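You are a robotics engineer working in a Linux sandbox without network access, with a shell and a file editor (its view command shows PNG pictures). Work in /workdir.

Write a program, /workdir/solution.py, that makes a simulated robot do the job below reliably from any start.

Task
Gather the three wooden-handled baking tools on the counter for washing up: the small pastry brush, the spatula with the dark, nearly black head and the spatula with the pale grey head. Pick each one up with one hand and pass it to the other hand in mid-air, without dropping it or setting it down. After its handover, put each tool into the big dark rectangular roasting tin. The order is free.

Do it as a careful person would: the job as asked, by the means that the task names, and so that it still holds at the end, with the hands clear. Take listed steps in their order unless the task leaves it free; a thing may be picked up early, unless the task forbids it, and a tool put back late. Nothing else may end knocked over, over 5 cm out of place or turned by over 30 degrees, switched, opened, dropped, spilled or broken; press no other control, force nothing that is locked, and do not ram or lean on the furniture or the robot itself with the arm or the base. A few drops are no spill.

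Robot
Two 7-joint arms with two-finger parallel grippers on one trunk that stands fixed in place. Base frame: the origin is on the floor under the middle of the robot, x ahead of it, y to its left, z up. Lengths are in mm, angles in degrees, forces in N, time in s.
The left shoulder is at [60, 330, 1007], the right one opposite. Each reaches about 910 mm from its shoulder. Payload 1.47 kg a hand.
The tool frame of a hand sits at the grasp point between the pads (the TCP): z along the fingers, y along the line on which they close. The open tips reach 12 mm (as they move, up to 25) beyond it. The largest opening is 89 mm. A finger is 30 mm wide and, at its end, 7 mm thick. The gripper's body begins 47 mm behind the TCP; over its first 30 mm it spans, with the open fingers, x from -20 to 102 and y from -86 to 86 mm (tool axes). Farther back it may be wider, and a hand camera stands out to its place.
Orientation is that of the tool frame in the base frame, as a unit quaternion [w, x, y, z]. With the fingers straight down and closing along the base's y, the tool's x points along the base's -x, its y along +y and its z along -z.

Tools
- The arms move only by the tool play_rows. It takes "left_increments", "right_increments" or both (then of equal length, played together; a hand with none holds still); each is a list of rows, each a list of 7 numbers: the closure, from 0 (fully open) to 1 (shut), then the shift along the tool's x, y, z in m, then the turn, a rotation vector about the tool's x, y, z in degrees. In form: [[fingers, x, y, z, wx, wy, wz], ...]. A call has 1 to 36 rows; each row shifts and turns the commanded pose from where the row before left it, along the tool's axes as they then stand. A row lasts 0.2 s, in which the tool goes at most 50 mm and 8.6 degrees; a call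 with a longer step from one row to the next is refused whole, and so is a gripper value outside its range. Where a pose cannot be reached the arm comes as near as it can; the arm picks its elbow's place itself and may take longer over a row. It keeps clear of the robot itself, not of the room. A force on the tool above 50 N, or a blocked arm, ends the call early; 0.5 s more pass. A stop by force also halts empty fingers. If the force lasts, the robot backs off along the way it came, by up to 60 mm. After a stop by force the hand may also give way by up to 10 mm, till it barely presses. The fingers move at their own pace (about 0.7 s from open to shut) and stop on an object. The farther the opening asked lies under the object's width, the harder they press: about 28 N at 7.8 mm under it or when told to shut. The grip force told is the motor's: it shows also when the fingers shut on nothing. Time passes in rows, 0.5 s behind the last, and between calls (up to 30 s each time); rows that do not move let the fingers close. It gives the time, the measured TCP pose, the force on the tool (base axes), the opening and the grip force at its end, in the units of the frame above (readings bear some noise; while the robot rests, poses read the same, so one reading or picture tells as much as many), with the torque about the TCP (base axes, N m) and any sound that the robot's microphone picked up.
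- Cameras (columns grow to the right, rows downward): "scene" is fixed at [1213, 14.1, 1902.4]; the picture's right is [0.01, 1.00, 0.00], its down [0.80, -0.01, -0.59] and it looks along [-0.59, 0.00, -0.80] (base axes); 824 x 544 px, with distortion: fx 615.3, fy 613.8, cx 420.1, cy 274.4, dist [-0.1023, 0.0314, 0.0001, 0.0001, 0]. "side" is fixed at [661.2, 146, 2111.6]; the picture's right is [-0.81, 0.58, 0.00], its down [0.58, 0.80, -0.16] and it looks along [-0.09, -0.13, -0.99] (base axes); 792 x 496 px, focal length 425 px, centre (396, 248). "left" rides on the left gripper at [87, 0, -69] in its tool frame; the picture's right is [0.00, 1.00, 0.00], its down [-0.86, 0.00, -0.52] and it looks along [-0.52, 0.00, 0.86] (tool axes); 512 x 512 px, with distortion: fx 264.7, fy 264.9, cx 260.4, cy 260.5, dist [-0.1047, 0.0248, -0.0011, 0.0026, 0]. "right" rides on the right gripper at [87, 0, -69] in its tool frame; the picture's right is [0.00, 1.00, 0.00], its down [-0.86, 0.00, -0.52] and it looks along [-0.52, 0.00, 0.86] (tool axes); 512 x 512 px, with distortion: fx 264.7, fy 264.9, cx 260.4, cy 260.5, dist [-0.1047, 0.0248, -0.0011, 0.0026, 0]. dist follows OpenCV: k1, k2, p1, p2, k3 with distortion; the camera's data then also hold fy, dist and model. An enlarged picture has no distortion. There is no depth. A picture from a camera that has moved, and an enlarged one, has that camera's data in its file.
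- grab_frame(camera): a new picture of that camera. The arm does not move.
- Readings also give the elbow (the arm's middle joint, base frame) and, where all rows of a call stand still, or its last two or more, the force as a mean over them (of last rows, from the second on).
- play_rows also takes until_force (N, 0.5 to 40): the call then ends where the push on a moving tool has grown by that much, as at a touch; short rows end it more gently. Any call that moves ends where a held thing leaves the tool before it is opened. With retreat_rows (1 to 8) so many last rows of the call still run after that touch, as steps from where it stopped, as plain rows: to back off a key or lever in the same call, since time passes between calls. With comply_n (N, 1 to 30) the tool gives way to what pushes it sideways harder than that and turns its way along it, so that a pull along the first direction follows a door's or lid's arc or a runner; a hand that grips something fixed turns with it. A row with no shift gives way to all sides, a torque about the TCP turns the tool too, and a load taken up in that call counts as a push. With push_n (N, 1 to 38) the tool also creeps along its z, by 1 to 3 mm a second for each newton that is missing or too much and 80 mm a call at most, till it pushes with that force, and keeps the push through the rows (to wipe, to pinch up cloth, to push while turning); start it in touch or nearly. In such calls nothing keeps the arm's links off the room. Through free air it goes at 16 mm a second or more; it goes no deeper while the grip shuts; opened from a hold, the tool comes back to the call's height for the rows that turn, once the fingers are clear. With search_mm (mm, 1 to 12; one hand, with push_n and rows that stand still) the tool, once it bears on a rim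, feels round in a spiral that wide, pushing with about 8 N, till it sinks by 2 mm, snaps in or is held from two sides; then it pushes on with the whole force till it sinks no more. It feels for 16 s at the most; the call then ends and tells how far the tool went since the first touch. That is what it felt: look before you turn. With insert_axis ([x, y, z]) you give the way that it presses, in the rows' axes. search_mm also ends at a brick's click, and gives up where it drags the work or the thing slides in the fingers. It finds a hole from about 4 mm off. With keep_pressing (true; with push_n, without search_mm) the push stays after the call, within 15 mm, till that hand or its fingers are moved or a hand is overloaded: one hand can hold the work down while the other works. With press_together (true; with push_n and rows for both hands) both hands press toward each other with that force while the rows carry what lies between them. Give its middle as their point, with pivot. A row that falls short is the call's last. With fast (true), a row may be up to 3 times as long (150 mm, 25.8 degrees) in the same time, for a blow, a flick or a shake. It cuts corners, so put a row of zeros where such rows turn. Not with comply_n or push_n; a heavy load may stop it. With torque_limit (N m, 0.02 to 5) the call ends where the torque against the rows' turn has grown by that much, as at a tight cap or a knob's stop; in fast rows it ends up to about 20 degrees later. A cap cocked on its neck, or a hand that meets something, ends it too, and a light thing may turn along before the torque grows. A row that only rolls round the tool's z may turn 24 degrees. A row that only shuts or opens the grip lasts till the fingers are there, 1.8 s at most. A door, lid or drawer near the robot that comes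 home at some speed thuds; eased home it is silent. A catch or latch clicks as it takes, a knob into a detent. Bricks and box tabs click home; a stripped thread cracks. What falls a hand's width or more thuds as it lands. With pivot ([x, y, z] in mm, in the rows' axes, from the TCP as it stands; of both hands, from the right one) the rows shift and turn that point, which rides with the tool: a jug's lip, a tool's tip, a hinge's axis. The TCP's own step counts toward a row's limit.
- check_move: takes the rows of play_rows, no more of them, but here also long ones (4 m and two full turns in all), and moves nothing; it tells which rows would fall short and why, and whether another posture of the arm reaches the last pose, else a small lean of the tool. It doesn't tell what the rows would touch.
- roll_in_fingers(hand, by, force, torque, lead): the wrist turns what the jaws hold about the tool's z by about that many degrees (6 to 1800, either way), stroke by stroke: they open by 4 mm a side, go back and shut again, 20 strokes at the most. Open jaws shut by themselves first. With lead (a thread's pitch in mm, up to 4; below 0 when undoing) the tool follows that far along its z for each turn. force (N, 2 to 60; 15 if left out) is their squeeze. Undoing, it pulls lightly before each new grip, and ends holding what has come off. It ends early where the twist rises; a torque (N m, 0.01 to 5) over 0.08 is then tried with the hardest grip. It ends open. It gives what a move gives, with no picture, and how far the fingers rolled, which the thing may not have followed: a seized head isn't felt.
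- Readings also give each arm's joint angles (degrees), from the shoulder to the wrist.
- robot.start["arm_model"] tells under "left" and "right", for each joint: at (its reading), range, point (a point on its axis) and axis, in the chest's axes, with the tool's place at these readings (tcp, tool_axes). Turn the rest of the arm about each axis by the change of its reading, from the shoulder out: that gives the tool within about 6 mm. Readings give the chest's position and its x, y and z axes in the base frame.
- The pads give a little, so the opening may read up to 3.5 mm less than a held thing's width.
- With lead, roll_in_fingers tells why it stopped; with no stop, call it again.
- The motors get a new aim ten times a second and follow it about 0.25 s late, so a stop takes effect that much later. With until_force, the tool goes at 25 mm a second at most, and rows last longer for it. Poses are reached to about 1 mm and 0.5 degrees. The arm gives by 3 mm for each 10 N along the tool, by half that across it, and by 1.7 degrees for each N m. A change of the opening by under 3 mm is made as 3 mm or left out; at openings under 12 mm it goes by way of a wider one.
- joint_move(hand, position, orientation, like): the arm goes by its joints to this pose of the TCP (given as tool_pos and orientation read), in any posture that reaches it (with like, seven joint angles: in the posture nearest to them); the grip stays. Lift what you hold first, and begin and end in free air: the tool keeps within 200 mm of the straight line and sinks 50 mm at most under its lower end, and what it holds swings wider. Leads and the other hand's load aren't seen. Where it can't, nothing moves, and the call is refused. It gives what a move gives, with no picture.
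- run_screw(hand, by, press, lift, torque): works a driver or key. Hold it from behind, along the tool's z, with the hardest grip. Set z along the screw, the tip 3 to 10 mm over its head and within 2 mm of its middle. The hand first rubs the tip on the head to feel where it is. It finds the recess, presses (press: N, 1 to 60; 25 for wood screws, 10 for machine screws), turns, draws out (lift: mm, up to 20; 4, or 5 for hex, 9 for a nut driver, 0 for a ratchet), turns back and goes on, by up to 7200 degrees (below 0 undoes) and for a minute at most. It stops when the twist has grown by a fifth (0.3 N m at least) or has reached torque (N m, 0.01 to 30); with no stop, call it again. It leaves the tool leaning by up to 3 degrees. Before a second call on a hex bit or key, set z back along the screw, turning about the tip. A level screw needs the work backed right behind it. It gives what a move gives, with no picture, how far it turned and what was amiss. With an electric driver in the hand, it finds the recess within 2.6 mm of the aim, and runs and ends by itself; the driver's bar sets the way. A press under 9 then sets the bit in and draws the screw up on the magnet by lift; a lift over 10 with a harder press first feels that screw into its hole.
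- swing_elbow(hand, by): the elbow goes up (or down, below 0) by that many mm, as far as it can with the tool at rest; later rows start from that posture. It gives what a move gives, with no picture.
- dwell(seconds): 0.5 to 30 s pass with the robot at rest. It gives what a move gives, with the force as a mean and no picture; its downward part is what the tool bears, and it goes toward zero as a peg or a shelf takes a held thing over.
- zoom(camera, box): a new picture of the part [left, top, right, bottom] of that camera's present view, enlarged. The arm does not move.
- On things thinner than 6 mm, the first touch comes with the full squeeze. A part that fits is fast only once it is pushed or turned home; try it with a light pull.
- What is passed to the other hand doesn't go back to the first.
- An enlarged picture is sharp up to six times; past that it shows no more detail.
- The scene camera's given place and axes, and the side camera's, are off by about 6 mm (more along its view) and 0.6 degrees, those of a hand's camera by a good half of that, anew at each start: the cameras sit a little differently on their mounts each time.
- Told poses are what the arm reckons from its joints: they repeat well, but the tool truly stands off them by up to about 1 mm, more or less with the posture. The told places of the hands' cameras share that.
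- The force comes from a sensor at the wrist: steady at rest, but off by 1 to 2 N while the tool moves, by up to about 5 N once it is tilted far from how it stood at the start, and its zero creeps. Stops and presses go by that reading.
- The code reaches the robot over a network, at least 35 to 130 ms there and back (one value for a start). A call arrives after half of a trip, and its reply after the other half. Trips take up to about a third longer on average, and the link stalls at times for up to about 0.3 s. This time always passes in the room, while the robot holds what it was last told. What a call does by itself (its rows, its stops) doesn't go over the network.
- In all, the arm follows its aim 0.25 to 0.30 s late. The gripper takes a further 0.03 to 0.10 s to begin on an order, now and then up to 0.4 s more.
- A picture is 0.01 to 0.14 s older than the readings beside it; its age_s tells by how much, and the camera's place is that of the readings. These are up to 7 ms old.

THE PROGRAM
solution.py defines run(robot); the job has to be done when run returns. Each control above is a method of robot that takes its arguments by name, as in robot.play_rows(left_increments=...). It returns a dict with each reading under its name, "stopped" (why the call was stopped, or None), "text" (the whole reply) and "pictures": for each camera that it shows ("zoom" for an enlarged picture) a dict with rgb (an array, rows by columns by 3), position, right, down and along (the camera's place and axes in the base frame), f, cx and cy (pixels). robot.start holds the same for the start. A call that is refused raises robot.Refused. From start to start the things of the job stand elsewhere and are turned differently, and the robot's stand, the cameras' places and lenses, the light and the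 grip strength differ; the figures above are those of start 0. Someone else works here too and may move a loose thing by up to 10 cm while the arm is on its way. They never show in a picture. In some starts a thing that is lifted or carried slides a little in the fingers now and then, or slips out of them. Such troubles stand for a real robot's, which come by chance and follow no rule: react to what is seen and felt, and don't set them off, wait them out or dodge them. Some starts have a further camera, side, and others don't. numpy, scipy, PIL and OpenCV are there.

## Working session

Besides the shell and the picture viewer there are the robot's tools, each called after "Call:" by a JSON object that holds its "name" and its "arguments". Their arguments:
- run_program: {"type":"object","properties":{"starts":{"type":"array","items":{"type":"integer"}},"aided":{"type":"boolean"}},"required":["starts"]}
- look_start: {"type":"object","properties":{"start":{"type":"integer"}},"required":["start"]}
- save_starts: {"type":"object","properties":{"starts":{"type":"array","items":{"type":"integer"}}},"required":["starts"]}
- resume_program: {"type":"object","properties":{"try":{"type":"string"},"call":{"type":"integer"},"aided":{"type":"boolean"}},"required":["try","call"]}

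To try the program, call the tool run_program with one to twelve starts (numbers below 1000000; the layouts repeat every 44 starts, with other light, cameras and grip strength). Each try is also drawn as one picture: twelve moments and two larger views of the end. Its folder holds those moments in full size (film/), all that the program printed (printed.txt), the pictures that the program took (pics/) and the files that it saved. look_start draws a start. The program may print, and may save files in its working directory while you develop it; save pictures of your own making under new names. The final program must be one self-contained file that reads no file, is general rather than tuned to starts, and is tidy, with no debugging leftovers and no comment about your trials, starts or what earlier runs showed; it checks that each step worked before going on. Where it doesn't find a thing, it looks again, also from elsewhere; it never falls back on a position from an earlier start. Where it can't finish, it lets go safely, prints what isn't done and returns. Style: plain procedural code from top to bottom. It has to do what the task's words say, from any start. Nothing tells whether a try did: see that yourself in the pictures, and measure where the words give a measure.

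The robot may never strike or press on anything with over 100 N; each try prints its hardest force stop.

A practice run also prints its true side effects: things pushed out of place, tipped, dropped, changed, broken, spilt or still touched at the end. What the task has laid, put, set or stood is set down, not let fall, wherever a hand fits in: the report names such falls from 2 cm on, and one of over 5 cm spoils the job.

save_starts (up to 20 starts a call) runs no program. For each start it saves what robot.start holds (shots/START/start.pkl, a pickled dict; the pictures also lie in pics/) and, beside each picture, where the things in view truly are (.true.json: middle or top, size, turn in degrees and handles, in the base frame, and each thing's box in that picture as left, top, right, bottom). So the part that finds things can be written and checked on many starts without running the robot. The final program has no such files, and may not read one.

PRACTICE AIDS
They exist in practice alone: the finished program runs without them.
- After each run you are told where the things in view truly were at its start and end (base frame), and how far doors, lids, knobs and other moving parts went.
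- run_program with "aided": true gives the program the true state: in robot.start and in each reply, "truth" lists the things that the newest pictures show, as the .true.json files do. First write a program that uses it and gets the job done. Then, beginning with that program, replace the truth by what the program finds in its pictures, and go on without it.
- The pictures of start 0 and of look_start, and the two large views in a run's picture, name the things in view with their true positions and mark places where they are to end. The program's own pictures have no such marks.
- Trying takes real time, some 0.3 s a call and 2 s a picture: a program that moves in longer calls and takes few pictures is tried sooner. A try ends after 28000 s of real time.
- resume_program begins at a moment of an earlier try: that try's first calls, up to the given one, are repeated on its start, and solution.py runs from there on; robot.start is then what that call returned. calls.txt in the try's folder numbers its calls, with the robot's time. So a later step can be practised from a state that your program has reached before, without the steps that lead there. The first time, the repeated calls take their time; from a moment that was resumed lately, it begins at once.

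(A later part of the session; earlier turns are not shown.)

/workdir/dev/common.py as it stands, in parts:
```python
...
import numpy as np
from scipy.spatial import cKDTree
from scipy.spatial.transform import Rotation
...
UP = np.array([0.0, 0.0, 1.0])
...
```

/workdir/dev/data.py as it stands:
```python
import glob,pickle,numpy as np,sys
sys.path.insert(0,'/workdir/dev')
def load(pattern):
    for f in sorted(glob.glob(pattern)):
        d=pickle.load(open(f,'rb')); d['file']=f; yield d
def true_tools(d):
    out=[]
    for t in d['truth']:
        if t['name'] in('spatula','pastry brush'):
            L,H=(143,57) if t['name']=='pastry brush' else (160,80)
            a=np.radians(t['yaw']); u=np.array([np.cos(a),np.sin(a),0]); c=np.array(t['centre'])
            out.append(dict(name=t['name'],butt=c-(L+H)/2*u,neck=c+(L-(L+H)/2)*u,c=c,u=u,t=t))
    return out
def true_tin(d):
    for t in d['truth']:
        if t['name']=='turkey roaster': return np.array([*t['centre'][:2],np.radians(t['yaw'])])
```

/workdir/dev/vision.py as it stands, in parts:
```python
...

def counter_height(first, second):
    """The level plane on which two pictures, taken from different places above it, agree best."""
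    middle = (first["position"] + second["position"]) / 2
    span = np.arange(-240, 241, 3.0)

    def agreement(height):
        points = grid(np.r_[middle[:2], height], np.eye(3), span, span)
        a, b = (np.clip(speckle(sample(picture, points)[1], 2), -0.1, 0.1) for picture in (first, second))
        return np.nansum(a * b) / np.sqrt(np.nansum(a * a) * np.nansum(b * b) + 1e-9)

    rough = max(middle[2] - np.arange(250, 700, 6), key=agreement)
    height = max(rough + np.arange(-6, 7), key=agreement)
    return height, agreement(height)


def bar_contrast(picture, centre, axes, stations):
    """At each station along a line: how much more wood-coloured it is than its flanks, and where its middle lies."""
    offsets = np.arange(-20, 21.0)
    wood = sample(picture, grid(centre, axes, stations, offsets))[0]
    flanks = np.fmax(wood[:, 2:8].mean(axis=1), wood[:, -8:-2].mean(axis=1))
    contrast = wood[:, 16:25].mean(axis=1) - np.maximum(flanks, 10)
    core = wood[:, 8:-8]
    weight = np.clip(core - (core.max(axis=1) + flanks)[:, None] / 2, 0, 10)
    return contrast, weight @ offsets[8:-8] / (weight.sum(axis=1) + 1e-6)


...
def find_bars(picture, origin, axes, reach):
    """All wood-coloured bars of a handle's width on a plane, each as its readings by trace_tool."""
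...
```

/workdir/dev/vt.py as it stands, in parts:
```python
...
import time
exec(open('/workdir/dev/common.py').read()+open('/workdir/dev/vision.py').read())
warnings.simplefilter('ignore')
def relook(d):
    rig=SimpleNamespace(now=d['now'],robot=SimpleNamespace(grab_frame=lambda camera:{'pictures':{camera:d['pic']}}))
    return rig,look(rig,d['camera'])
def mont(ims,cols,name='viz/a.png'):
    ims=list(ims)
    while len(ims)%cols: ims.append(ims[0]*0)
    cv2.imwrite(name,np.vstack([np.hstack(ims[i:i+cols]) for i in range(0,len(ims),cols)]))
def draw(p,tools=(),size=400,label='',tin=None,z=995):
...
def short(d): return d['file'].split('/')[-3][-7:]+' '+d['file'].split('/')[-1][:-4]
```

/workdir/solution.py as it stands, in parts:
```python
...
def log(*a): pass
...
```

```bash
cd /workdir && python3 - <<'EOF'
s=open('dev/vision.py').read()
a=s.index('def counter_height'); b=s.index('def bar_contrast')
s=s[:a]+'''def remounted(picture, mount):
    """The picture with its camera shifted (mm) and turned (degrees) along its own axes."""
    axes = np.column_stack([picture["right"], picture["down"], picture["along"]])
    right, down, along = (axes @ Rotation.from_rotvec(mount[3:], degrees=True).as_matrix()).T
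    return dict(picture, position=picture["position"] + axes @ mount[:3], right=right, down=down, along=along)


def grain_features(picture):
    """Directions, in the camera's axes, and descriptors of marks in the picture."""
    grey = cv2.cvtColor(picture["rgb"], cv2.COLOR_RGB2GRAY)
    known = np.isfinite(picture["layers"][..., 0]).astype(np.uint8)
    marks, descriptors = cv2.SIFT_create(contrastThreshold=0.008).detectAndCompute(grey, known)
    lens = np.array([[picture["f"], 0, picture["cx"]], [0, picture.get("fy", picture["f"]), picture["cy"]], [0, 0, 1]])
    flat = cv2.undistortPoints(cv2.KeyPoint_convert(marks)[:, None], lens, picture.get("dist", np.zeros(5)))[:, 0]
    return np.column_stack([flat, np.ones(len(flat))]), descriptors


def calibrate(views):
    """The counter's height and the hand cameras' mounting errors that make the stone's grains agree between the views."""
    features = [grain_features(picture) for _, picture in views]
    pairs = []
    for i, j in itertools.combinations(range(len(views)), 2):
        ranked = cv2.BFMatcher().knnMatch(features[i][1], features[j][1], k=2)
        good = [first for first, second in ranked if first.distance < 0.75 * second.distance]
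        pairs.append((i, features[i][0][[m.queryIdx for m in good]], j, features[j][0][[m.trainIdx for m in good]]))

    def on_plane(view, rays, values):
        hand, picture = views[view]
        picture = remounted(picture, values[1:7] if hand == "left" else values[7:])
        rays = rays @ np.array([picture["right"], picture["down"], picture["along"]])
        return picture["position"][:2] + rays[:, :2] * (values[0] - picture["position"][2]) / rays[:, 2:]

    def gaps(values):
        return np.vstack([on_plane(i, a, values) - on_plane(j, b, values) for i, a, j, b in pairs])

    def agreeing(values, tolerance):
        return np.linalg.norm(gaps(values), axis=1) < tolerance

    lowest = min(picture["position"][2] for _, picture in views)
    values = max((np.r_[lowest - drop, np.zeros(12)] for drop in range(150, 700, 5)), key=lambda v: agreeing(v, 15).sum())
    spread = np.tile([4, 4, 4, 0.4, 0.4, 0.4], 2)
    for tolerance in (25, 8, 4):
        used = agreeing(values, tolerance)
        values = least_squares(lambda v: np.r_[gaps(v)[used].ravel() / 3, v[1:] / spread], values, loss="soft_l1", f_scale=1.5).x
    return values[0], {"left": values[1:7], "right": values[7:]}, used.sum(), len(used), np.sqrt((gaps(values)[used]**2).mean())


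'''+s[b:]
open('dev/vision.py','w').write(s)
s=open('dev/common.py').read()
s=s.replace("from scipy.spatial import cKDTree","from scipy.optimize import least_squares\nfrom scipy.spatial import cKDTree")
open('dev/common.py','w').write(s)
EOF
cat > dev/t6.py <<'EOF'
from vt import *
ims=[]
np.set_printoptions(suppress=True,linewidth=200)
for run in sorted(glob.glob('runs/009_*')):
    ds=list(load(run+'/data/*survey*')); views=[(d['camera'],relook(d)[1]) for d in ds]
    t0=time.time(); h,m,n,N,rms=calibrate(views)
    print(run[9:],round(h,1),m['left'].round(1),m['right'].round(1),n,N,round(rms,2),round(time.time()-t0,1))
    E=[[],[]]
    for d,(hand,p) in zip(ds,views):
        for k,q in enumerate((p,remounted(p,m[hand]))):
            bars=find_bars(q,np.r_[q['position'][:2],(h if k else 915)+7],np.eye(3),450)
            for b in bars:
                r=b[0]
                for t in true_tools(d):
                    e=r['neck']-t['neck']
                    if r['cover']>0.9 and r['head']>0.5 and np.linalg.norm(e)<40: E[k].append([e@t['u'],e@np.cross(UP,t['u'])])
        if len(ims)<12: ims.append(draw(q,[b[0] for b in bars],300,short(d)))
    for k in (0,1): print('      ',len(E[k]),'along',np.percentile(np.array(E[k])[:,0],[0,50,100]).round(1),'lat',np.percentile(np.array(E[k])[:,1],[0,50,100]).round(1),end='')
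    print()
mont(ims,6)
EOF
python3 dev/t6.py
```

```text
start1 913.4 [ 4.4  2.   4.7 -0.1  0.1  0.1] [-1.6 -1.5 -8.7 -0.3  0.  -0.2] 4142 4684 0.59 2.1
       8 along [-4.4  5.1 11.1] lat [-7.9 -1.7  8.6]       8 along [-0.3  3.6  8.2] lat [-1.   0.7  2. ]
start10 916.9 [ 1.   2.6 -5.7  0.2  0.1 -0.4] [ 1.7  0.4 -2.5  0.4  0.  -0.1] 4438 4881 0.59 2.2
       9 along [-0.5  2.7  6.3] lat [-5.1  0.5  3.6]       9 along [-3.4  0.3  3.5] lat [-0.7 -0.1  1.1]
start11 912.8 [-5.8 -2.4 -4.1 -0.1  0.2 -0.1] [ 1.2  4.4 -3.  -0.2 -0.1 -0.3] 5833 6300 0.81 2.8
       7 along [-3.8  0.2  6.8] lat [-4.9 -0.2  5.6]       7 along [-1.4  2.4  6.5] lat [-1.6  2.   4.1]
start12 915.7 [-0.4  2.7 -1.2  0.3 -0.1 -0.1] [-3.8 -2.  -3.7 -0.1  0.3  0. ] 5379 5787 0.6 2.7
       10 along [-2.5  0.8  2.7] lat [-0.5  1.4  4. ]       10 along [-2.6  0.8  6.8] lat [-0.1  0.5  1.1]
start13 913.8 [-0.   1.3  5.   0.1 -0.1 -0. ] [ 1.4 -3.1 -1.2 -0.1 -0.3  0.1] 5859 6210 0.55 2.9
       10 along [-3.1  0.9  7.2] lat [-3.8  1.1  4.7]       10 along [-4.8  1.4  8.6] lat [-0.9 -0.4  1.4]
start2 915.7 [-1.6  0.7 -0.4  0.1 -0.1  0.3] [-1.5  3.7 -8.2 -0.1  0.1  0.3] 4194 4708 0.57 2.5
       8 along [-2.1  2.1  3.9] lat [-2.1 -0.   5. ]       8 along [-3.9  0.   0.8] lat [0.1 0.5 2. ]
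start21 915.1 [ 1.  -2.4  3.2  0.   0.2 -0.3] [ 1.7 -0.9  4.9  0.   0.3 -0.1] 5599 5952 0.5 2.6
       8 along [-5.5 -1.1  7.7] lat [-1.8  3.2 10.7]       8 along [-2.6 -0.3  3.2] lat [-0.4  0.9  3.2]
start4 917.4 [ 0.4 -1.3 -1.5 -0.2  0.   0.5] [ 1.9  1.9 -5.8 -0.3 -0.2 -0.2] 5290 5803 0.87 2.5
       7 along [-1.1  0.5  2.6] lat [-4.6  0.7  2.3]       7 along [-2.6 -1.3  0.5] lat [-2.3 -0.6  1.5]
start6 913.2 [ 1.2  1.9  1.9  0.3 -0.2 -0.3] [-0.1 -2.8 -5.3 -0.1 -0.2  0.2] 6002 6503 0.56 2.5
       10 along [-0.7  2.7  8.7] lat [-5.7 -1.9  0.8]       10 along [-2.7  3.4 12. ] lat [-1.7  1.3  3.5]
start7 912.7 [ 1.2 -0.6  4.9 -0.  -0.1 -0.2] [-1.1  1.5 -3.  -0.1  0.1  0.2] 5185 5716 0.53 2.6
       9 along [-4.8  2.2  5.5] lat [-3.2 -1.5  0.5]       9 along [-3.4  2.6  5.8] lat [-1.6 -0.8  0.6]
start8 914.0 [ 0.2 -2.3  6.   0.2  0.   0. ] [ 0.5 -1.7  5.4 -0.2 -0.1 -0.2] 5101 5587 0.54 2.4
       6 along [-3.4  1.1  9.9] lat [-2.9  1.1  4.5]       6 along [-3.8  3.4  7.3] lat [-2.   0.6  1.8]
start9 914.8 [ 0.6  0.6 -0.4 -0.3 -0.1 -0.3] [ 3.5  2.   0.8  0.1  0.3 -0.2] 4600 5181 0.54 2.4
       10 along [-6.4  0.2 10.9] lat [-13.1  -2.3   4.3]       10 along [-4.   0.8  5.6] lat [-3.5 -1.2  0.5]
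```

View /workdir/viz/a.png

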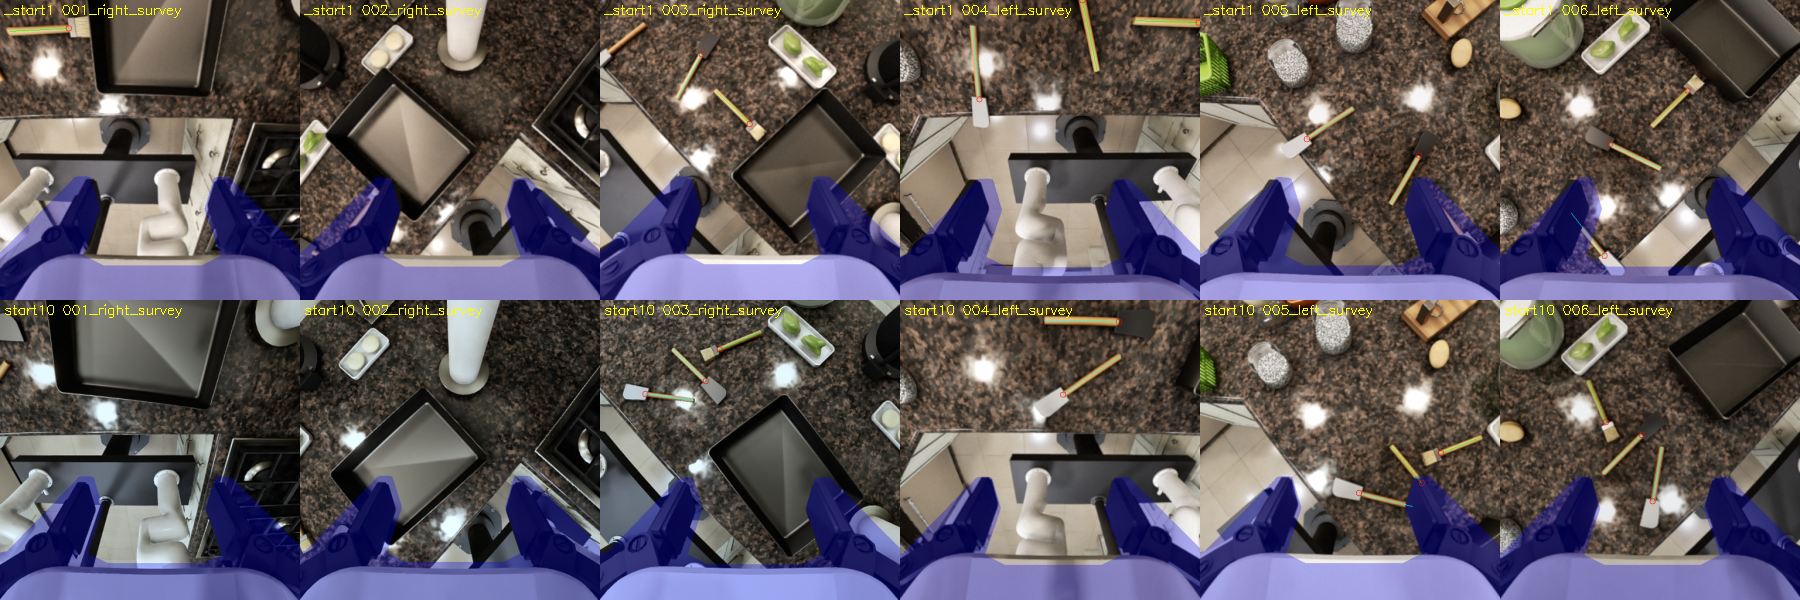

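```bash
cd /workdir && mkdir -p src && cat > src/a_head.py <<'EOF'
"""Pass the three baking tools from hand to hand and lay them in the roasting tin. Lengths are in mm."""
import itertools
import warnings
from types import SimpleNamespace

import cv2
import numpy as np
from scipy.optimize import least_squares
from scipy.spatial import cKDTree
from scipy.spatial.transform import Rotation

# A tool's handle runs from its butt to its neck, where the head begins.
TOOLS = (("pastry brush", "brush", 0), ("dark spatula", "spatula", -1), ("pale spatula", "spatula", 1))
ENDS = ("butt", "neck")
HANDLE = {"brush": 145, "spatula": 162}
HEAD = {"brush": 56, "spatula": 78}
HEAD_HALF_WIDTH = {"brush": 20, "spatula": 27}
HANDLE_RADIUS = 7
TIN_HALF = np.array([168.0, 123.0])
TIN_HEIGHT = 80
TIN_WALL = 4

FULL_OPENING, PICK_OPENING, TAKE_OPENING, RELEASE_OPENING = 88.8, 36, 50, 25
FINGERTIP = 24.5
WRIST_BACK, WRIST_SIDE, ARM_SPAN = 247, 76, 643
GRIP_SPACING = 56
TAKE_DEPTH = 11
FLOOR_GAP = 4
CARRY_HEIGHT = 200
LOOKOUT_ABOVE_CHEST = 258
ATTEMPTS = 6

# Places to look from, for the left hand (the right one mirrors them): x, y, yaw and lean in degrees.
LOOKOUTS = ((480, 260, 0, 0), (520, 300, 50, 33), (560, 170, -45, 33))
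MORE_LOOKOUTS = ((400, 420, 20, 33), (600, 300, 0, 45), (440, 60, -20, 20))

AHEAD, LEFTWARD, UP = np.eye(3)
SIDE = {"left": 1, "right": -1}
OTHER = {"left": "right", "right": "left"}


class Setback(Exception):
    """A step didn't work out."""


# ---------------------------------------------------------------- geometry

def unit(v):
    return v / np.linalg.norm(v, axis=-1, keepdims=True)


def heading(angle):
    return np.array([np.cos(angle), np.sin(angle), 0.0])


def frame(x, z):
    """Axes as columns: z as given, x as near to the given one as it can be."""
    z = unit(np.asarray(z, float))
    x = unit(x - z * np.dot(x, z))
    return np.column_stack([x, np.cross(z, x), z])


def leaning_frame(yaw, lean):
    """A hand's axes with its camera toward yaw and its fingers leaning that way from straight down."""
    outward = heading(np.radians(yaw))
    return frame(outward, outward * np.sin(np.radians(lean)) - UP * np.cos(np.radians(lean)))


def middle(tool):
    return (tool["butt"] + tool["neck"]) / 2


def direction(tool):
    return unit(tool["neck"] - tool["butt"])


def tool_outline(tool):
    """Points on the edges of a tool that lies flat in its frame, the handle's first."""
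    half_width = HEAD_HALF_WIDTH[tool["kind"]]
    across = unit(np.cross(UP, direction(tool)))
    handle = np.linspace(tool["butt"], tool["neck"], 14)
    head = np.linspace(tool["neck"], tool["neck"] + HEAD[tool["kind"]] * direction(tool), 7)
    strips = ((handle, HANDLE_RADIUS), (head, half_width), (head, half_width / 3))
    return np.vstack([line + side * width * across for line, width in strips for side in (1, -1)])


def hand_outline(opening):
    """Points on the edges of the fingers, the gripper's body and its camera, in the tool frame."""
    y = opening / 2
    finger = np.array([(15, y + 7, FINGERTIP), (15, y + 14, -15), (8, y + 51, -45), (30, 52, -50), (38, 50, -150)])
    camera = np.array([(73, 15, -78), (97, 15, -66), (108, 15, -86)])
    back = np.array([(-30, 52, -50), (-55, 16, -85)])
    edges = [edge * (1, side, 1) for edge in (finger, finger * (-1, 1, 1), camera, back) for side in (1, -1)]
    return np.vstack([np.linspace(a, b, 5) for edge in edges for a, b in zip(edge, edge[1:])])


def outside_tin(rig, points):
    """How far points lie outside the tin's rim, seen from above; below 0 inside."""
    local = (points[..., :2] - rig.tin[:2]) @ frame(heading(rig.tin[2]), UP)[:2, :2]
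    return (np.abs(local) - TIN_HALF).max(axis=-1)


def in_tin(rig, tool):
    return "neck" in tool and max(outside_tin(rig, tool[end]) for end in ENDS) < 0


EOF
cat > src/b_arm.py <<'EOF'
# ---------------------------------------------------------------- arms

def pose(rig, hand):
    w, x, y, z = rig.now[hand + "_orientation"]
    return np.array(rig.now[hand + "_tool_pos"], float), Rotation.from_quat([x, y, z, w]).as_matrix()


def forward_kinematics(rig, hand, angles):
    """The tool's place and axes, and a point on each joint's axis with its direction."""
    start = rig.robot.start
    model = start["arm_model"][hand]
    turn, shift = np.array(start["chest axes"]).T, np.array(start["chest position"])
    points, axes = [], []
    for axis, point, change in zip(np.array(model["axis"]), np.array(model["point"]), angles - model["at"]):
        points.append(turn @ point + shift)
        axes.append(turn @ axis)
        joint = Rotation.from_rotvec(axis * change, degrees=True).as_matrix()
        shift = shift + turn @ (point - joint @ point)
        turn = turn @ joint
    return turn @ model["tcp"] + shift, turn @ np.array(model["tool_axes"]).T, np.array(points), np.array(axes)


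def elbow_up_posture(rig, hand, position, axes):
    """Joint angles for this pose with the third joint at zero, which keeps the elbow high above the counter."""
    angles = np.array([0.0, 10, 0, 90, 0, 80, 0])
    free = [0, 1, 3, 4, 5, 6]
    for _ in range(60):
        at, turned, points, joint_axes = forward_kinematics(rig, hand, angles)
        error = np.r_[position - at, 300 * Rotation.from_matrix(axes @ turned.T).as_rotvec()]
        jacobian = np.hstack([np.cross(joint_axes, at - points), 300 * joint_axes]).T[:, free]
        step = np.linalg.solve(jacobian.T @ jacobian + 400 * np.eye(6), jacobian.T @ error)
        angles[free] += np.degrees(step) * 0.3 / max(0.3, np.abs(step).max())
    angles[6] = (angles[6] + 180) % 360 - 180
    return angles


def shoulder(rig, hand):
    start = rig.robot.start
    return start["chest position"] + np.array(start["chest axes"]).T @ start["arm_model"][hand]["point"][0]


def overreach(rig, hand, position, axes):
    """By how much a pose lies beyond the arm's reach; below 0 within it."""
    fingers = axes[..., 2]
    to_shoulder = shoulder(rig, hand) - (position - WRIST_BACK * fingers)
    along = np.sum(to_shoulder * fingers, axis=-1)
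    across = np.sqrt(np.sum(to_shoulder ** 2, axis=-1) - along ** 2)
    return np.hypot(along, across - WRIST_SIDE) - ARM_SPAN


def pulled_in(rig, hand, position, axes):
    """The position, drawn level toward the shoulder till the arm reaches it."""
    inward = unit((shoulder(rig, hand) - position) * [1, 1, 0])
    for _ in range(60):
        if overreach(rig, hand, position, axes) < -8:
            break
        position = position + 5 * inward
    return position


def holds(rig, hand):
    return rig.closure[hand] == 1 and 8 < rig.now[hand + "_gripper_width"] < 19


def take_reply(rig, reply):
    rig.now = reply
    if rig.holder and not holds(rig, rig.holder):
        raise Setback(f"the {rig.holder} hand no longer holds the handle")


def slide(rig, hand, position, axes=None, step=25.0, guard=None):
    """Move in a straight line, with a guard only till the force has grown by that much. Gives the way that is left."""
    at, turned = pose(rig, hand)
    turn = np.zeros(3) if axes is None else Rotation.from_matrix(turned.T @ axes).as_rotvec(degrees=True)
    count = int(max(np.linalg.norm(position - at) / step, np.linalg.norm(turn) / 6)) + 1
    rows = []
    for _ in range(count):
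        rows.append([rig.closure[hand], *(turned.T @ (position - at) / count / 1000).tolist(), *(turn / count).tolist()])
        turned = turned @ Rotation.from_rotvec(turn / count, degrees=True).as_matrix()
    options = {"until_force": guard} if guard else {}
    for first in range(0, count, 36):
        take_reply(rig, rig.robot.play_rows(**{hand + "_increments": rows[first:first + 36]}, **options))
        if rig.now["stopped"]:
            break
    return np.linalg.norm(pose(rig, hand)[0] - position)


def feel_toward(rig, hand, position, step=12.0, guard=5):
    """Move gently till the position is reached or a touch repeats itself. Gives the way that is left."""
    left = np.inf
    for _ in range(4):
        before, left = left, slide(rig, hand, position, step=step, guard=guard)
        if not rig.now["stopped"] or left > before - 1:
            break
        step = min(step, 2.0)
    return left


def travel(rig, hand, position, axes):
    """Move through free air, as near to the position as the arm reaches: by the joints, else in a straight line."""
    position = pulled_in(rig, hand, np.array(position, float), axes)
    x, y, z, w = Rotation.from_matrix(axes).as_quat().tolist()
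    like = elbow_up_posture(rig, hand, position, axes).tolist()
    try:
        take_reply(rig, rig.robot.joint_move(hand=hand, position=position.tolist(), orientation=[w, x, y, z], like=like))
    except rig.robot.Refused:
        slide(rig, hand, position, axes)
    if np.linalg.norm(pose(rig, hand)[0] - position) > 10:
        raise Setback(f"the {hand} arm stopped short")


def set_opening(rig, hand, opening):
    if rig.closure[hand] != 1 - opening / FULL_OPENING:
        rig.closure[hand] = 1 - opening / FULL_OPENING
        take_reply(rig, rig.robot.play_rows(**{hand + "_increments": [[rig.closure[hand], 0, 0, 0, 0, 0, 0]]}))


def back_off(rig, hand, distance):
    at, axes = pose(rig, hand)
    slide(rig, hand, pulled_in(rig, hand, at - distance * axes[:, 2], axes))


def rest(rig, hand):
    position = np.array([380, 390 * SIDE[hand], rig.lookout])
    if np.linalg.norm(pose(rig, hand)[0] - position) > 10:
        travel(rig, hand, position, leaning_frame(0, 30))
    set_opening(rig, hand, FULL_OPENING)


def held_tool(rig):
    """The tool in the hand, in the base frame."""
    at, axes = pose(rig, rig.holder)
    return dict(rig.held, **{end: at + axes @ rig.held[end] for end in ENDS})


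def note_grip(rig, hand, tool):
    """Remember how the tool sits in this hand; the pads have centred it between them."""
    at, axes = pose(rig, hand)
    rig.holder = hand
    rig.held = dict(kind=tool["kind"], **{end: (tool[end] - at) @ axes * [1, 0, 1] for end in ENDS})


EOF
cat > src/c_see.py <<'EOF'
# ---------------------------------------------------------------- pictures

def project(picture, points):
    """Pixels of points in the base frame; far outside the picture for points behind the camera."""
    rays = points - picture["position"]
    depth = np.maximum(rays @ picture["along"], 1.0)
    x = np.clip(rays @ picture["right"] / depth, -3, 3)
    y = np.clip(rays @ picture["down"] / depth, -3, 3)
    k1, k2, p1, p2, k3 = picture.get("dist", np.zeros(5))
    r = x * x + y * y
    gain = 1 + r * (k1 + r * (k2 + r * k3))
    column = picture["cx"] + picture["f"] * (x * gain + 2 * p1 * x * y + p2 * (r + 2 * x * x))
    row = picture["cy"] + picture.get("fy", picture["f"]) * (y * gain + 2 * p2 * x * y + p1 * (r + 2 * y * y))
    return np.stack([column, row], axis=-1).astype(np.float32)


def remounted(picture, mount):
    """The picture with its camera shifted (mm) and turned (degrees) along its own axes."""
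    axes = np.column_stack([picture["right"], picture["down"], picture["along"]])
    right, down, along = (axes @ Rotation.from_rotvec(mount[3:], degrees=True).as_matrix()).T
    return dict(picture, position=picture["position"] + axes @ mount[:3], right=right, down=down, along=along)


def blot_out(picture, points, margin):
    """Mark the part of the picture that these points span as unknown."""
    hull = cv2.convexHull(np.round(np.clip(project(picture, points), -5000, 5000)).astype(np.int32))
    mask = np.zeros(picture["rgb"].shape[:2], np.uint8)
    cv2.fillConvexPoly(mask, hull, 1)
    cv2.polylines(mask, [hull], True, 1, 2 * margin)
    picture["layers"][mask > 0] = np.nan


def look(rig, camera):
    """A new picture with two layers, wood colour and log brightness, unknown where a hand or its own load is in the way."""
    picture = remounted(rig.robot.grab_frame(camera=camera)["pictures"][camera], rig.mounts.get(camera, np.zeros(6)))
    rgb = cv2.GaussianBlur(picture["rgb"].astype(np.float32), (0, 0), 0.7)
    picture["layers"] = np.dstack([rgb[..., 0] - rgb[..., 2], np.log(rgb.mean(axis=2) + 12)])
    for hand in SIDE:
        at, axes = pose(rig, hand)
        y = rig.now[hand + "_gripper_width"] / 2
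        tip = np.interp(2 * y, [31, 62, FULL_OPENING], [FINGERTIP, 21, 12])
        finger = np.array([(15, y, tip), (15, y + 8, tip), (15, y, tip - 52), (15, y + 22, tip - 52)])
        knuckle = np.array([(13, y, tip - 45), (13, y + 45, tip - 55), (13, 0, -50), (13, 80, -50)])
        if hand == camera or (at - picture["position"]) @ picture["along"] > 100:
            for part, side in itertools.product((finger, knuckle), (1, -1)):
                blot_out(picture, at + np.vstack([part * (1, side, 1), part * (-1, side, 1)]) @ axes.T, 5)
        if hand == camera:
            picture["layers"][int(project(picture, at + axes @ [20, 0, -43])[1]):] = np.nan
    if camera == rig.holder:
        at, axes = pose(rig, camera)
        for part in np.split(tool_outline(rig.held), [28]):
            blot_out(picture, at + part @ axes.T, 10)
    picture["layers"][..., 1] -= np.nanmedian(picture["layers"][..., 1])
    return picture


def grid(origin, axes, xs, ys):
    return origin + xs[:, None, None] * axes[:, 0] + ys[None, :, None] * axes[:, 1]


def sample(picture, points):
    """The wood colour and the log brightness at a grid of points."""
    layers = cv2.remap(picture["layers"], project(picture, points), None, cv2.INTER_LINEAR, borderValue=(np.nan, np.nan))
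    return layers[..., 0], layers[..., 1]


def blur(image, sigma):
    known = np.isfinite(image)
    weight = cv2.GaussianBlur(known.astype(np.float32), (0, 0), sigma)
    return np.where(known, cv2.GaussianBlur(np.nan_to_num(image), (0, 0), sigma) / np.maximum(weight, 1e-3), np.nan)


def grain_features(picture):
    """Directions, in the camera's axes, and descriptors of the marks in a picture."""
    grey = cv2.cvtColor(picture["rgb"], cv2.COLOR_RGB2GRAY)
    known = np.isfinite(picture["layers"][..., 0]).astype(np.uint8)
    marks, descriptors = cv2.SIFT_create(contrastThreshold=0.008).detectAndCompute(grey, known)
    lens = np.array([[picture["f"], 0, picture["cx"]], [0, picture.get("fy", picture["f"]), picture["cy"]], [0, 0, 1]])
    flat = cv2.undistortPoints(cv2.KeyPoint_convert(marks)[:, None], lens, picture.get("dist", np.zeros(5)))[:, 0]
    return np.column_stack([flat, np.ones(len(flat))]), descriptors


def calibrate(rig, views):
    """Find the counter's height and the hand cameras' mounting errors that make the stone's grains agree in all views."""
    features = [grain_features(picture) for _, picture in views]
    pairs = []
    for i, j in itertools.combinations(range(len(views)), 2):
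        ranked = cv2.BFMatcher().knnMatch(features[i][1], features[j][1], k=2)
        good = [first for first, second in ranked if first.distance < 0.75 * second.distance]
        pairs.append((i, features[i][0][[m.queryIdx for m in good]], j, features[j][0][[m.trainIdx for m in good]]))

    def on_counter(view, rays, values):
        hand, picture = views[view]
        picture = remounted(picture, values[1:7] if hand == "left" else values[7:])
        rays = rays @ np.array([picture["right"], picture["down"], picture["along"]])
        return picture["position"][:2] + rays[:, :2] * (values[0] - picture["position"][2]) / rays[:, 2:]

    def gaps(values):
        return np.vstack([on_counter(i, a, values) - on_counter(j, b, values) for i, a, j, b in pairs])

    def agreeing(values, tolerance):
        return np.linalg.norm(gaps(values), axis=1) < tolerance

    values = max((np.r_[rig.lookout - drop, np.zeros(12)] for drop in range(100, 700, 5)), key=lambda v: agreeing(v, 15).sum())
    spread = np.tile([4, 4, 4, 0.4, 0.4, 0.4], 2)
    for tolerance in (25, 8, 4):
        used = agreeing(values, tolerance)
        values = least_squares(lambda v: np.r_[gaps(v)[used].ravel() / 3, v[1:] / spread], values, loss="soft_l1", f_scale=1.5).x
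    if used.sum() < 50:
        raise Setback("the counter's top wasn't found")
    rig.counter, rig.mounts = values[0], {"left": values[1:7], "right": values[7:]}


# ---------------------------------------------------------------- finding the tools

def bar_contrast(picture, centre, axes, stations):
    """At each station along a line: how much more wood-coloured it is than its flanks, and how far aside the wood lies."""
    offsets = np.arange(-20, 21.0)
    wood = sample(picture, grid(centre, axes, stations, offsets))[0]
    flanks = np.fmax(wood[:, 2:8].mean(axis=1), wood[:, -8:-2].mean(axis=1))
    contrast = wood[:, 16:25].mean(axis=1) - np.maximum(flanks, 10)
    core = wood[:, 8:-8]
    weight = np.clip(core - (core.max(axis=1) + flanks)[:, None] / 2, 0, 10)
    return contrast, weight @ offsets[8:-8] / (weight.sum(axis=1) + 1e-6)


def head_evidence(picture, kind, neck, axes):
    """From -1 to 1, whether such a head lies beyond this neck, and how pale it is; both 0 where the place is hidden."""
    xs, ys = np.arange(-10, 96, 1.5), np.arange(-45, 46, 1.5)
    wood, brightness = sample(picture, grid(neck, axes, xs, ys))
    x, y = np.meshgrid(xs, ys, indexing="ij")
    tuft, blade = (x > 26) & (x < 48), (x > 12) & (x < 64)
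    if np.isfinite(wood[blade & (abs(y) < 13)]).mean() < 0.5:
        return 0.0, 0.0
    beside = np.nanmax([np.nanmean(wood[tuft & (side * y > 28)]) for side in (1, -1)] + [15])
    bristles = (np.nanpercentile(np.nanmean(wood[tuft[:, 0]][:, abs(ys) < 9], axis=1), 25) - beside - 12) / 12
    grain = np.abs(blur(brightness, 1) - blur(brightness, 2.7))
    outline = np.nanmin([np.nanmean(grain[blade & (abs(y - side * 26) < 7)]) for side in (1, -1)])
    smooth = 2 * np.log(outline / np.nanmean(grain[blade & (abs(y) < 13)]) / 1.6)
    pale = 2 * np.nanmedian(brightness[blade & (abs(y) < 13)]) - 0.8
    bristles, smooth, pale = np.clip(np.nan_to_num([bristles, smooth, pale]), -1, 1)
    return bristles if kind == "brush" else min(smooth, -bristles), pale


def trace_bar(picture, centre, axes):
    """Fit a handle to the wood-coloured bar through this point: one reading for each kind and head end, the best first."""
    stations = np.arange(-170, 171.0)
    span = near = abs(stations) < 70
    for _ in range(3):
        contrast, aside = bar_contrast(picture, centre, axes, stations)
        level = np.nanpercentile(contrast[near], 75)
        wooden = span & (contrast > level / 2) & np.isfinite(aside)
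        if wooden.sum() < 30 or level < 20:
            return []
        slope, shift = np.polyfit(stations[wooden], aside[wooden], 1)
        centre, axes = centre + shift * axes[:, 1], frame(axes @ [1, slope, 0], axes[:, 2])
        votes = np.nan_to_num(np.clip(contrast / level / 0.35 - 1, -1, 1))
        sums = {kind: np.where(abs(stations) < length / 2, np.convolve(votes, np.ones(length), "same"), -np.inf)
                for kind, length in HANDLE.items()}
        span = abs(stations - stations[np.argmax(sums["brush"])]) < HANDLE["brush"] / 2 - 6
    readings = []
    for (kind, length), sign in itertools.product(HANDLE.items(), (1, -1)):
        along, total = sign * axes[:, 0], sums[kind].max()
        neck = centre + np.median(stations[sums[kind] > total - 2]) * axes[:, 0] + along * length / 2
        head, pale = head_evidence(picture, kind, neck, frame(along, axes[:, 2]))
        readings.append(dict(kind=kind, neck=neck, butt=neck - length * along, cover=total / length, pale=pale,
                             score=total / 25 - length / 60 + head))
    return sorted(readings, key=lambda reading: -reading["score"])


def find_bars(picture, origin, reach):
    """All wood-coloured bars of a handle's width on the level plane round this point, each as its readings."""
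    step = 2.5
    span = np.arange(-reach, reach + 1, step)
    points = grid(origin, np.eye(3), span, span)
    wood = sample(picture, points)[0]
    wood = np.where(np.isfinite(wood), np.clip(wood, 20, 90), 30).astype(np.float32)
    x, y = np.mgrid[-22:23, -22:23] * step
    angles = np.radians(np.arange(0, 180, 5))
    responses = []
    for angle in angles:
        along, across = x * np.cos(angle) + y * np.sin(angle), y * np.cos(angle) - x * np.sin(angle)
        strips = [((abs(along) < 52) & (abs(across - offset) < 4)).astype(np.float32) for offset in (0, 15, -15)]
        centre, one_side, other_side = (cv2.filter2D(wood, -1, strip / strip.sum()) for strip in strips)
        responses.append(centre - np.maximum(one_side, other_side))
    strength, best_angle = np.max(responses, axis=0), np.argmax(responses, axis=0)
    bars = []
    for _ in range(12):
        peak = np.unravel_index(np.argmax(strength), strength.shape)
        if strength[peak] < 26:
            break
        axes = frame(heading(angles[best_angle[peak]]), UP)
        readings = trace_bar(picture, points[peak], axes)
        strength[(abs((points - points[peak]) @ axes) < [60, 12, 1]).all(axis=-1)] = 0
        if readings and readings[0]["cover"] > 0.45:
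            offsets = (points - middle(readings[0])) @ frame(direction(readings[0]), UP)
            strength[(abs(offsets) < [140, 12, 1]).all(axis=-1)] = 0
            bars.append(readings)
    return bars


def same_handle(one, other):
    offset = (middle(other) - middle(one)) @ frame(direction(one), UP)
    return abs(offset[0]) < 90 and abs(offset[1]) < 18 and abs(direction(one) @ direction(other)) > 0.96


def same_reading(one, other):
    return one["kind"] == other["kind"] and direction(one) @ direction(other) > 0


def merge_bars(bars):
    """Join the bars that show one handle in several pictures: the clearest gives the place, all vote on kind and head end."""
    groups = []
    for bar in sorted(bars, key=lambda readings: -readings[0]["score"]):
        group = next((group for group in groups if same_handle(group[0][0], bar[0])), None)
        if group:
            group.append(bar)
        elif bar[0]["score"] > 2.2:
            groups.append([bar])
    merged = []
    for group in groups[:7]:
        lags = [sum(bar[0]["score"] - other["score"] for bar in group for other in bar if same_reading(reading, other))
                for reading in group[0]]
        merged.append([dict(reading, score=group[0][0]["score"] - min(lag - min(lags), 2)) for reading, lag in zip(group[0], lags)])
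    return merged


def best_reading(tool, bar):
    """The reading of a bar as this tool, its head end in doubtful cases as it was last seen."""
    def worth(reading):
        return reading["score"] + (0.5 * direction(reading) @ direction(tool) if "neck" in tool else 0)
    return max((reading for reading in bar if reading["kind"] == tool["kind"]), key=worth)


def identify(tools, bars):
    """For each tool its reading among these bars, or None: by kind, by the head's shade and by where it last was."""
    def worth(tool, bar):
        if bar is None:
            return 0
        reading = best_reading(tool, bar)
        moved = np.linalg.norm((middle(reading) - middle(tool))[:2]) if "neck" in tool else 0
        return reading["score"] - bar[0]["score"] + 2.5 + 0.1 * bar[0]["score"] + 0.3 * tool["shade"] * reading["pale"] - min(moved / 120, 1.5)

    options = [None] * len(tools) + bars
    table = [[worth(tool, bar) for bar in options] for tool in tools]
    choice = max(itertools.permutations(range(len(options)), len(tools)), key=lambda c: sum(row[i] for row, i in zip(table, c)))
    return [options[i] and best_reading(tool, options[i]) for tool, i in zip(tools, choice)]


def move_record(tool, reading):
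    tool.update({end: reading[end] for end in ENDS})


# ---------------------------------------------------------------- finding the tin

def rim_fit(pictures, centre, angle, reach, step):
    """Score, place and angle of the rectangle near this centre that is darkest just inside its sides, against outside."""
    half = np.round(TIN_HALF / step).astype(int)
    free, band = int(reach / step), round(5 / step)
    xs, ys = (np.arange(-size, size + 1) * step for size in half + free + band)
    points = grid(centre, frame(heading(angle), UP), xs, ys)
    score = np.zeros((2 * free + 1, 2 * free + 1))
    for picture in pictures:
        brightness = blur(sample(picture, points)[1], 2 / step)
        for axis, side in itertools.product((0, 1), (1, -1)):
            inner, outer = np.roll(brightness, side * band, axis), np.roll(brightness, -side * band, axis)
            edge = np.nan_to_num(np.tanh((outer - inner) / 0.5) + 0.4 * np.tanh((-0.3 - inner) / 0.3))
            length = 2 * half[1 - axis] + 1
            row, column = half + band + side * half * np.eye(2, dtype=int)[axis]
            means = cv2.blur(edge, (1, length) if axis else (length, 1))
            score += means[row:row + 2 * free + 1, column:column + 2 * free + 1] / 4 / len(pictures)
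    row, column = np.unravel_index(np.argmax(score), score.shape)
    return score[row, column], *points[row + half[0] + band, column + half[1] + band, :2], angle


def find_tin(rig, pictures, around, reach):
    """The score of the best fit of the tin's rim within reach of this place, and the tin as [x, y, angle]."""
    height = rig.counter + TIN_HEIGHT
    _, x, y, angle = max(rim_fit(pictures, np.r_[around, height], angle, reach, 4) for angle in np.radians(np.arange(0, 180, 3)))
    score, *tin = max(rim_fit(pictures, np.r_[x, y, height], angle + turn, 12, 1) for turn in np.radians(np.arange(-3, 3.1, 0.5)))
    return score, np.array(tin)


def tin_score(rig, picture):
    """How well the picture shows the rim where the tin is thought to be."""
    return rim_fit([picture], np.r_[rig.tin[:2], rig.counter + TIN_HEIGHT], rig.tin[2], 5, 1)[0]


EOF
cat > src/d_plan.py <<'EOF'
# ---------------------------------------------------------------- choosing poses

def leaning_options(along, rolls, pitches):
    """Downward hand axes across a handle that lies this way, either way round, with each roll and pitch."""
    options = np.array(list(itertools.product((0, 180), rolls, pitches)), float)
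    return frame(along, -UP) @ Rotation.from_euler("ZXY", options, degrees=True).as_matrix(), options[:, 1], options[:, 2]


def wall_clearance(rig, points, inside):
    beside = -outside_tin(rig, points) - TIN_WALL if inside else outside_tin(rig, points)
    return np.maximum(beside, points[..., 2] - rig.counter - TIN_HEIGHT).min(axis=-1)


def wrist_cost(rig, hand, positions, axes):
    """The last joint is far from its limits with the camera facing away from the shoulder."""
    outward = unit((positions - shoulder(rig, hand)) * [1, 1, 0])
    turn = np.degrees(np.arccos(np.clip(np.sum(unit(axes[..., 0] * [1, 1, 0]) * outward, axis=-1), -1, 1)))
    return np.where(turn < 135, (turn / 100) ** 4, np.inf)


def gaps_to(tools, points):
    """Distances, seen from above, from points to the nearest of these tools."""
    if not tools:
        return np.full(points.shape[:-1], np.inf)
    return cKDTree(np.vstack([tool_outline(tool)[:, :2] for tool in tools])).query(points[..., :2])[0]


def plan_pick(rig, hand, tool):
    """The pose that pinches the handle with the fingertips down on the surface, or None."""
    inside, length = in_tin(rig, tool), HANDLE[tool["kind"]]
    others = [other for other in rig.tools if other is not tool and "neck" in other]
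    axes, roll, pitch = leaning_options(direction(tool), np.arange(-24, 25, 2), np.arange(-35, 36, 5))
    fingers = axes[..., 2]
    corner_drop = 15 * np.abs(axes[:, 2, 0]) + 14 * np.abs(axes[:, 2, 1])
    depth = FINGERTIP - (HANDLE_RADIUS - corner_drop) / -fingers[:, 2]
    outline = hand_outline(PICK_OPENING)
    tips, body = (outline[part] @ axes.transpose(0, 2, 1) for part in (outline[:, 2] > 0, outline[:, 2] < -44))
    outline = outline @ axes.transpose(0, 2, 1)
    best = (np.inf, None)
    for spot in (30, 42, 54, 90, 104, length - 30, length - 18):
        place = tool["neck"] - spot * direction(tool)
        place[2] = rig.counter + TIN_WALL * inside + HANDLE_RADIUS
        positions = place - depth[:, None] * fingers
        clear = np.min([wall_clearance(rig, (positions - back * fingers)[:, None] + outline, inside) for back in (0, 25, 50)], axis=0)
        short = np.maximum(*(overreach(rig, hand, positions + shift * fingers, axes) for shift in (3, -45)))
        headroom = positions[:, 2] + body[..., 2].min(axis=1) - rig.counter
        crowding = np.maximum(0, 14 - gaps_to(others, positions[:, None] + tips).min(axis=1))
        cost = (roll / 5) ** 2 + (pitch / 12) ** 2 + ((spot - 30) / 50) ** 2 + (np.maximum(0, 16 - clear) / 4) ** 2
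        cost += (np.maximum(0, 60 - headroom) / 10) ** 2 + (crowding / 2) ** 2 + wrist_cost(rig, hand, positions, axes)
        for blocked in tool["blocked"]:
            cost += 30 * np.exp(-np.sum((positions - blocked) ** 2, axis=1) / 40 ** 2)
        cost[(short > 0) | (clear < 2)] = np.inf
        i = np.argmin(cost)
        if cost[i] < best[0]:
            best = (cost[i], (positions[i], axes[i]))
    return best[1]


def plan_lay(rig, hand, held):
    """The pose that holds the tool just over the tin's floor, clear of its walls and of the tools in it, or None."""
    tin = frame(heading(rig.tin[2]), UP)
    lying = [tool for tool in rig.tools if tool["done"]]
    axes, roll, pitch = leaning_options(tin[:, 0], np.arange(-20, 21, 4), np.arange(-24, 25, 3))
    outline = hand_outline(RELEASE_OPENING)
    load, body, tips = (points @ axes.transpose(0, 2, 1) for points in (tool_outline(held), outline, outline[outline[:, 2] > 0]))
    centre = axes @ (middle(held) + direction(held) * HEAD[held["kind"]] / 2)
    height = -np.minimum(load[..., 2].min(axis=1) - HANDLE_RADIUS, body[..., 2].min(axis=1) - FLOOR_GAP)
    fall = height + centre[:, 2] - HANDLE_RADIUS
    best = (np.inf, None)
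    for along, across in itertools.product(np.arange(-36, 37, 12), np.arange(-64, 65, 8)):
        positions = np.r_[rig.tin[:2], 0] + tin @ [along, across, 0] - centre
        positions[:, 2] = rig.counter + TIN_WALL + height
        clear = np.minimum(wall_clearance(rig, positions[:, None] + body, True), -outside_tin(rig, positions[:, None] + load).max(axis=1) - 12)
        overhang = outside_tin(rig, positions[:, None] + body).max(axis=1)
        cost = (roll / 12) ** 2 + (fall / 6) ** 2 + (np.maximum(0, 14 - clear) / 3) ** 2 + (np.maximum(0, overhang) / 15) ** 2
        cost += (along / 30) ** 2 - abs(across) / 12 + wrist_cost(rig, hand, positions, axes)
        cost[(overreach(rig, hand, positions + (TIN_HEIGHT + 10) * UP, axes) > 0) | (clear < 4)] = np.inf
        open_ = np.isfinite(cost)
        if open_.any():
            cost[open_] += (np.maximum(0, 12 - gaps_to(lying, (positions[:, None] + tips)[open_]).min(axis=1)) / 3) ** 2
            cost[open_] += 0.5 * np.sum(gaps_to(lying, (positions[:, None] + load)[open_]) < 8, axis=1)
        i = np.argmin(cost)
        if cost[i] < best[0]:
            best = (cost[i], (positions[i], axes[i]))
    return best[1]


EOF
cat > src/e_job.py <<'EOF'
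# ---------------------------------------------------------------- looking round

def look_from(rig, lookouts):
    views = []
    for hand in ("right", "left"):
        for x, y, yaw, lean in lookouts:
            travel(rig, hand, [x, y * SIDE[hand], rig.lookout], leaning_frame(yaw * SIDE[hand], lean))
            views.append((hand, look(rig, hand)))
        rest(rig, hand)
    return views


def tin_hand(rig):
    return "right" if rig.tin[1] < 0 else "left"


def look_over_tin(rig, hand):
    """Fit the tin's rim from straight above it; a view past a held tool has to be clearly better than what is known."""
    for _ in range(3):
        axes = leaning_frame(0, 33)
        travel(rig, hand, [rig.tin[0] - 35, rig.tin[1], rig.lookout], axes)
        picture = look(rig, hand)
        score, tin = find_tin(rig, [picture], rig.tin[:2], 150)
        if score < 0.35 or (rig.holder and score < tin_score(rig, picture) + 0.12):
            break
        shift, rig.tin = np.linalg.norm(tin[:2] - rig.tin[:2]), tin
        if shift < 30:
            break
    if tin_score(rig, picture) < 0.25:
        raise Setback("the tin isn't where it was")
    return picture


def survey(rig):
    """Find the tin and the tools with both hands' cameras; look from more places if something is missing."""
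    pictures, bars = [], []
    for lookouts in (LOOKOUTS, MORE_LOOKOUTS):
        views = look_from(rig, lookouts)
        if rig.counter is None:
            calibrate(rig, views)
            views = [(hand, remounted(picture, rig.mounts[hand])) for hand, picture in views]
        new = [picture for _, picture in views]
        pictures += new
        rig.tin = find_tin(rig, pictures, np.array([650.0, 0.0]), 560)[1]
        try:
            new.append(look_over_tin(rig, tin_hand(rig)))
        except Setback:
            if lookouts is MORE_LOOKOUTS:
                raise
            continue
        finally:
            rest(rig, tin_hand(rig))
        if lookouts is MORE_LOOKOUTS:
            new = pictures + new[-1:] + [look(rig, camera) for camera in rig.robot.start["pictures"] if camera not in SIDE]
        bars = [bar for picture in new for bar in find_bars(picture, np.array([650, 0, rig.counter + HANDLE_RADIUS]), 750)]
        readings = identify(rig.tools, merge_bars(bars))
        if all(readings):
            break
    for tool, reading in zip(rig.tools, readings):
        tool["seen"] = reading is not None
        if reading:
            move_record(tool, reading)
            tool["done"] = tool["receiver"] is not None and in_tin(rig, tool)


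# ---------------------------------------------------------------- the steps of the job

def look_for(rig, hand, tool):
    """Look at the tool from close by and bring its record up to date."""
    bars = find_bars(look(rig, hand), np.r_[middle(tool)[:2], rig.counter + TIN_WALL * in_tin(rig, tool) + HANDLE_RADIUS], 230)
    known = [other for other in rig.tools if "neck" in other]
    reading = next(reading for other, reading in zip(known, identify(known, bars)) if other is tool)
    if reading is None or reading["cover"] < 0.55:
        raise Setback(f"the {tool['name']} isn't where it was")
    move_record(tool, reading)


def still_in_place(rig, hand, tool):
    bar = trace_bar(look(rig, hand), middle(tool), frame(direction(tool), UP))
    if not bar:
        return False
    reading = best_reading(tool, bar)
    shift = np.abs([(reading[end] - tool[end]) @ frame(direction(tool), UP) for end in ENDS]).max(axis=0)
    return reading["cover"] > 0.3 and shift[0] < 15 and shift[1] < 8


def hover_over(rig, hand, tool):
    """Bring the fingers just over the handle, looking at it on the way and following it if it has moved."""
    for _ in range(6):
        plan = plan_pick(rig, hand, tool)
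        if plan is None:
            raise Setback(f"the {hand} hand can't get at the {tool['name']}")
        position, axes = plan
        high = pulled_in(rig, hand, position - 130 * axes[:, 2], axes)
        at, turned = pose(rig, hand)
        if np.linalg.norm(at - high) > 60 or np.trace(turned.T @ axes) < 2.9:
            travel(rig, hand, high + 80 * UP, axes)
        travel(rig, hand, high, axes)
        set_opening(rig, hand, FULL_OPENING)
        look_for(rig, hand, tool)
        plan = plan_pick(rig, hand, tool)
        if plan is None or np.linalg.norm(plan[0] - position) > 25 or np.trace(plan[1].T @ axes) < 2.95:
            continue
        position, axes = plan
        set_opening(rig, hand, PICK_OPENING)
        travel(rig, hand, position - 130 * axes[:, 2], axes)
        if feel_toward(rig, hand, position - 45 * axes[:, 2]) > 4:
            tool["blocked"].append(position)
        elif still_in_place(rig, hand, tool):
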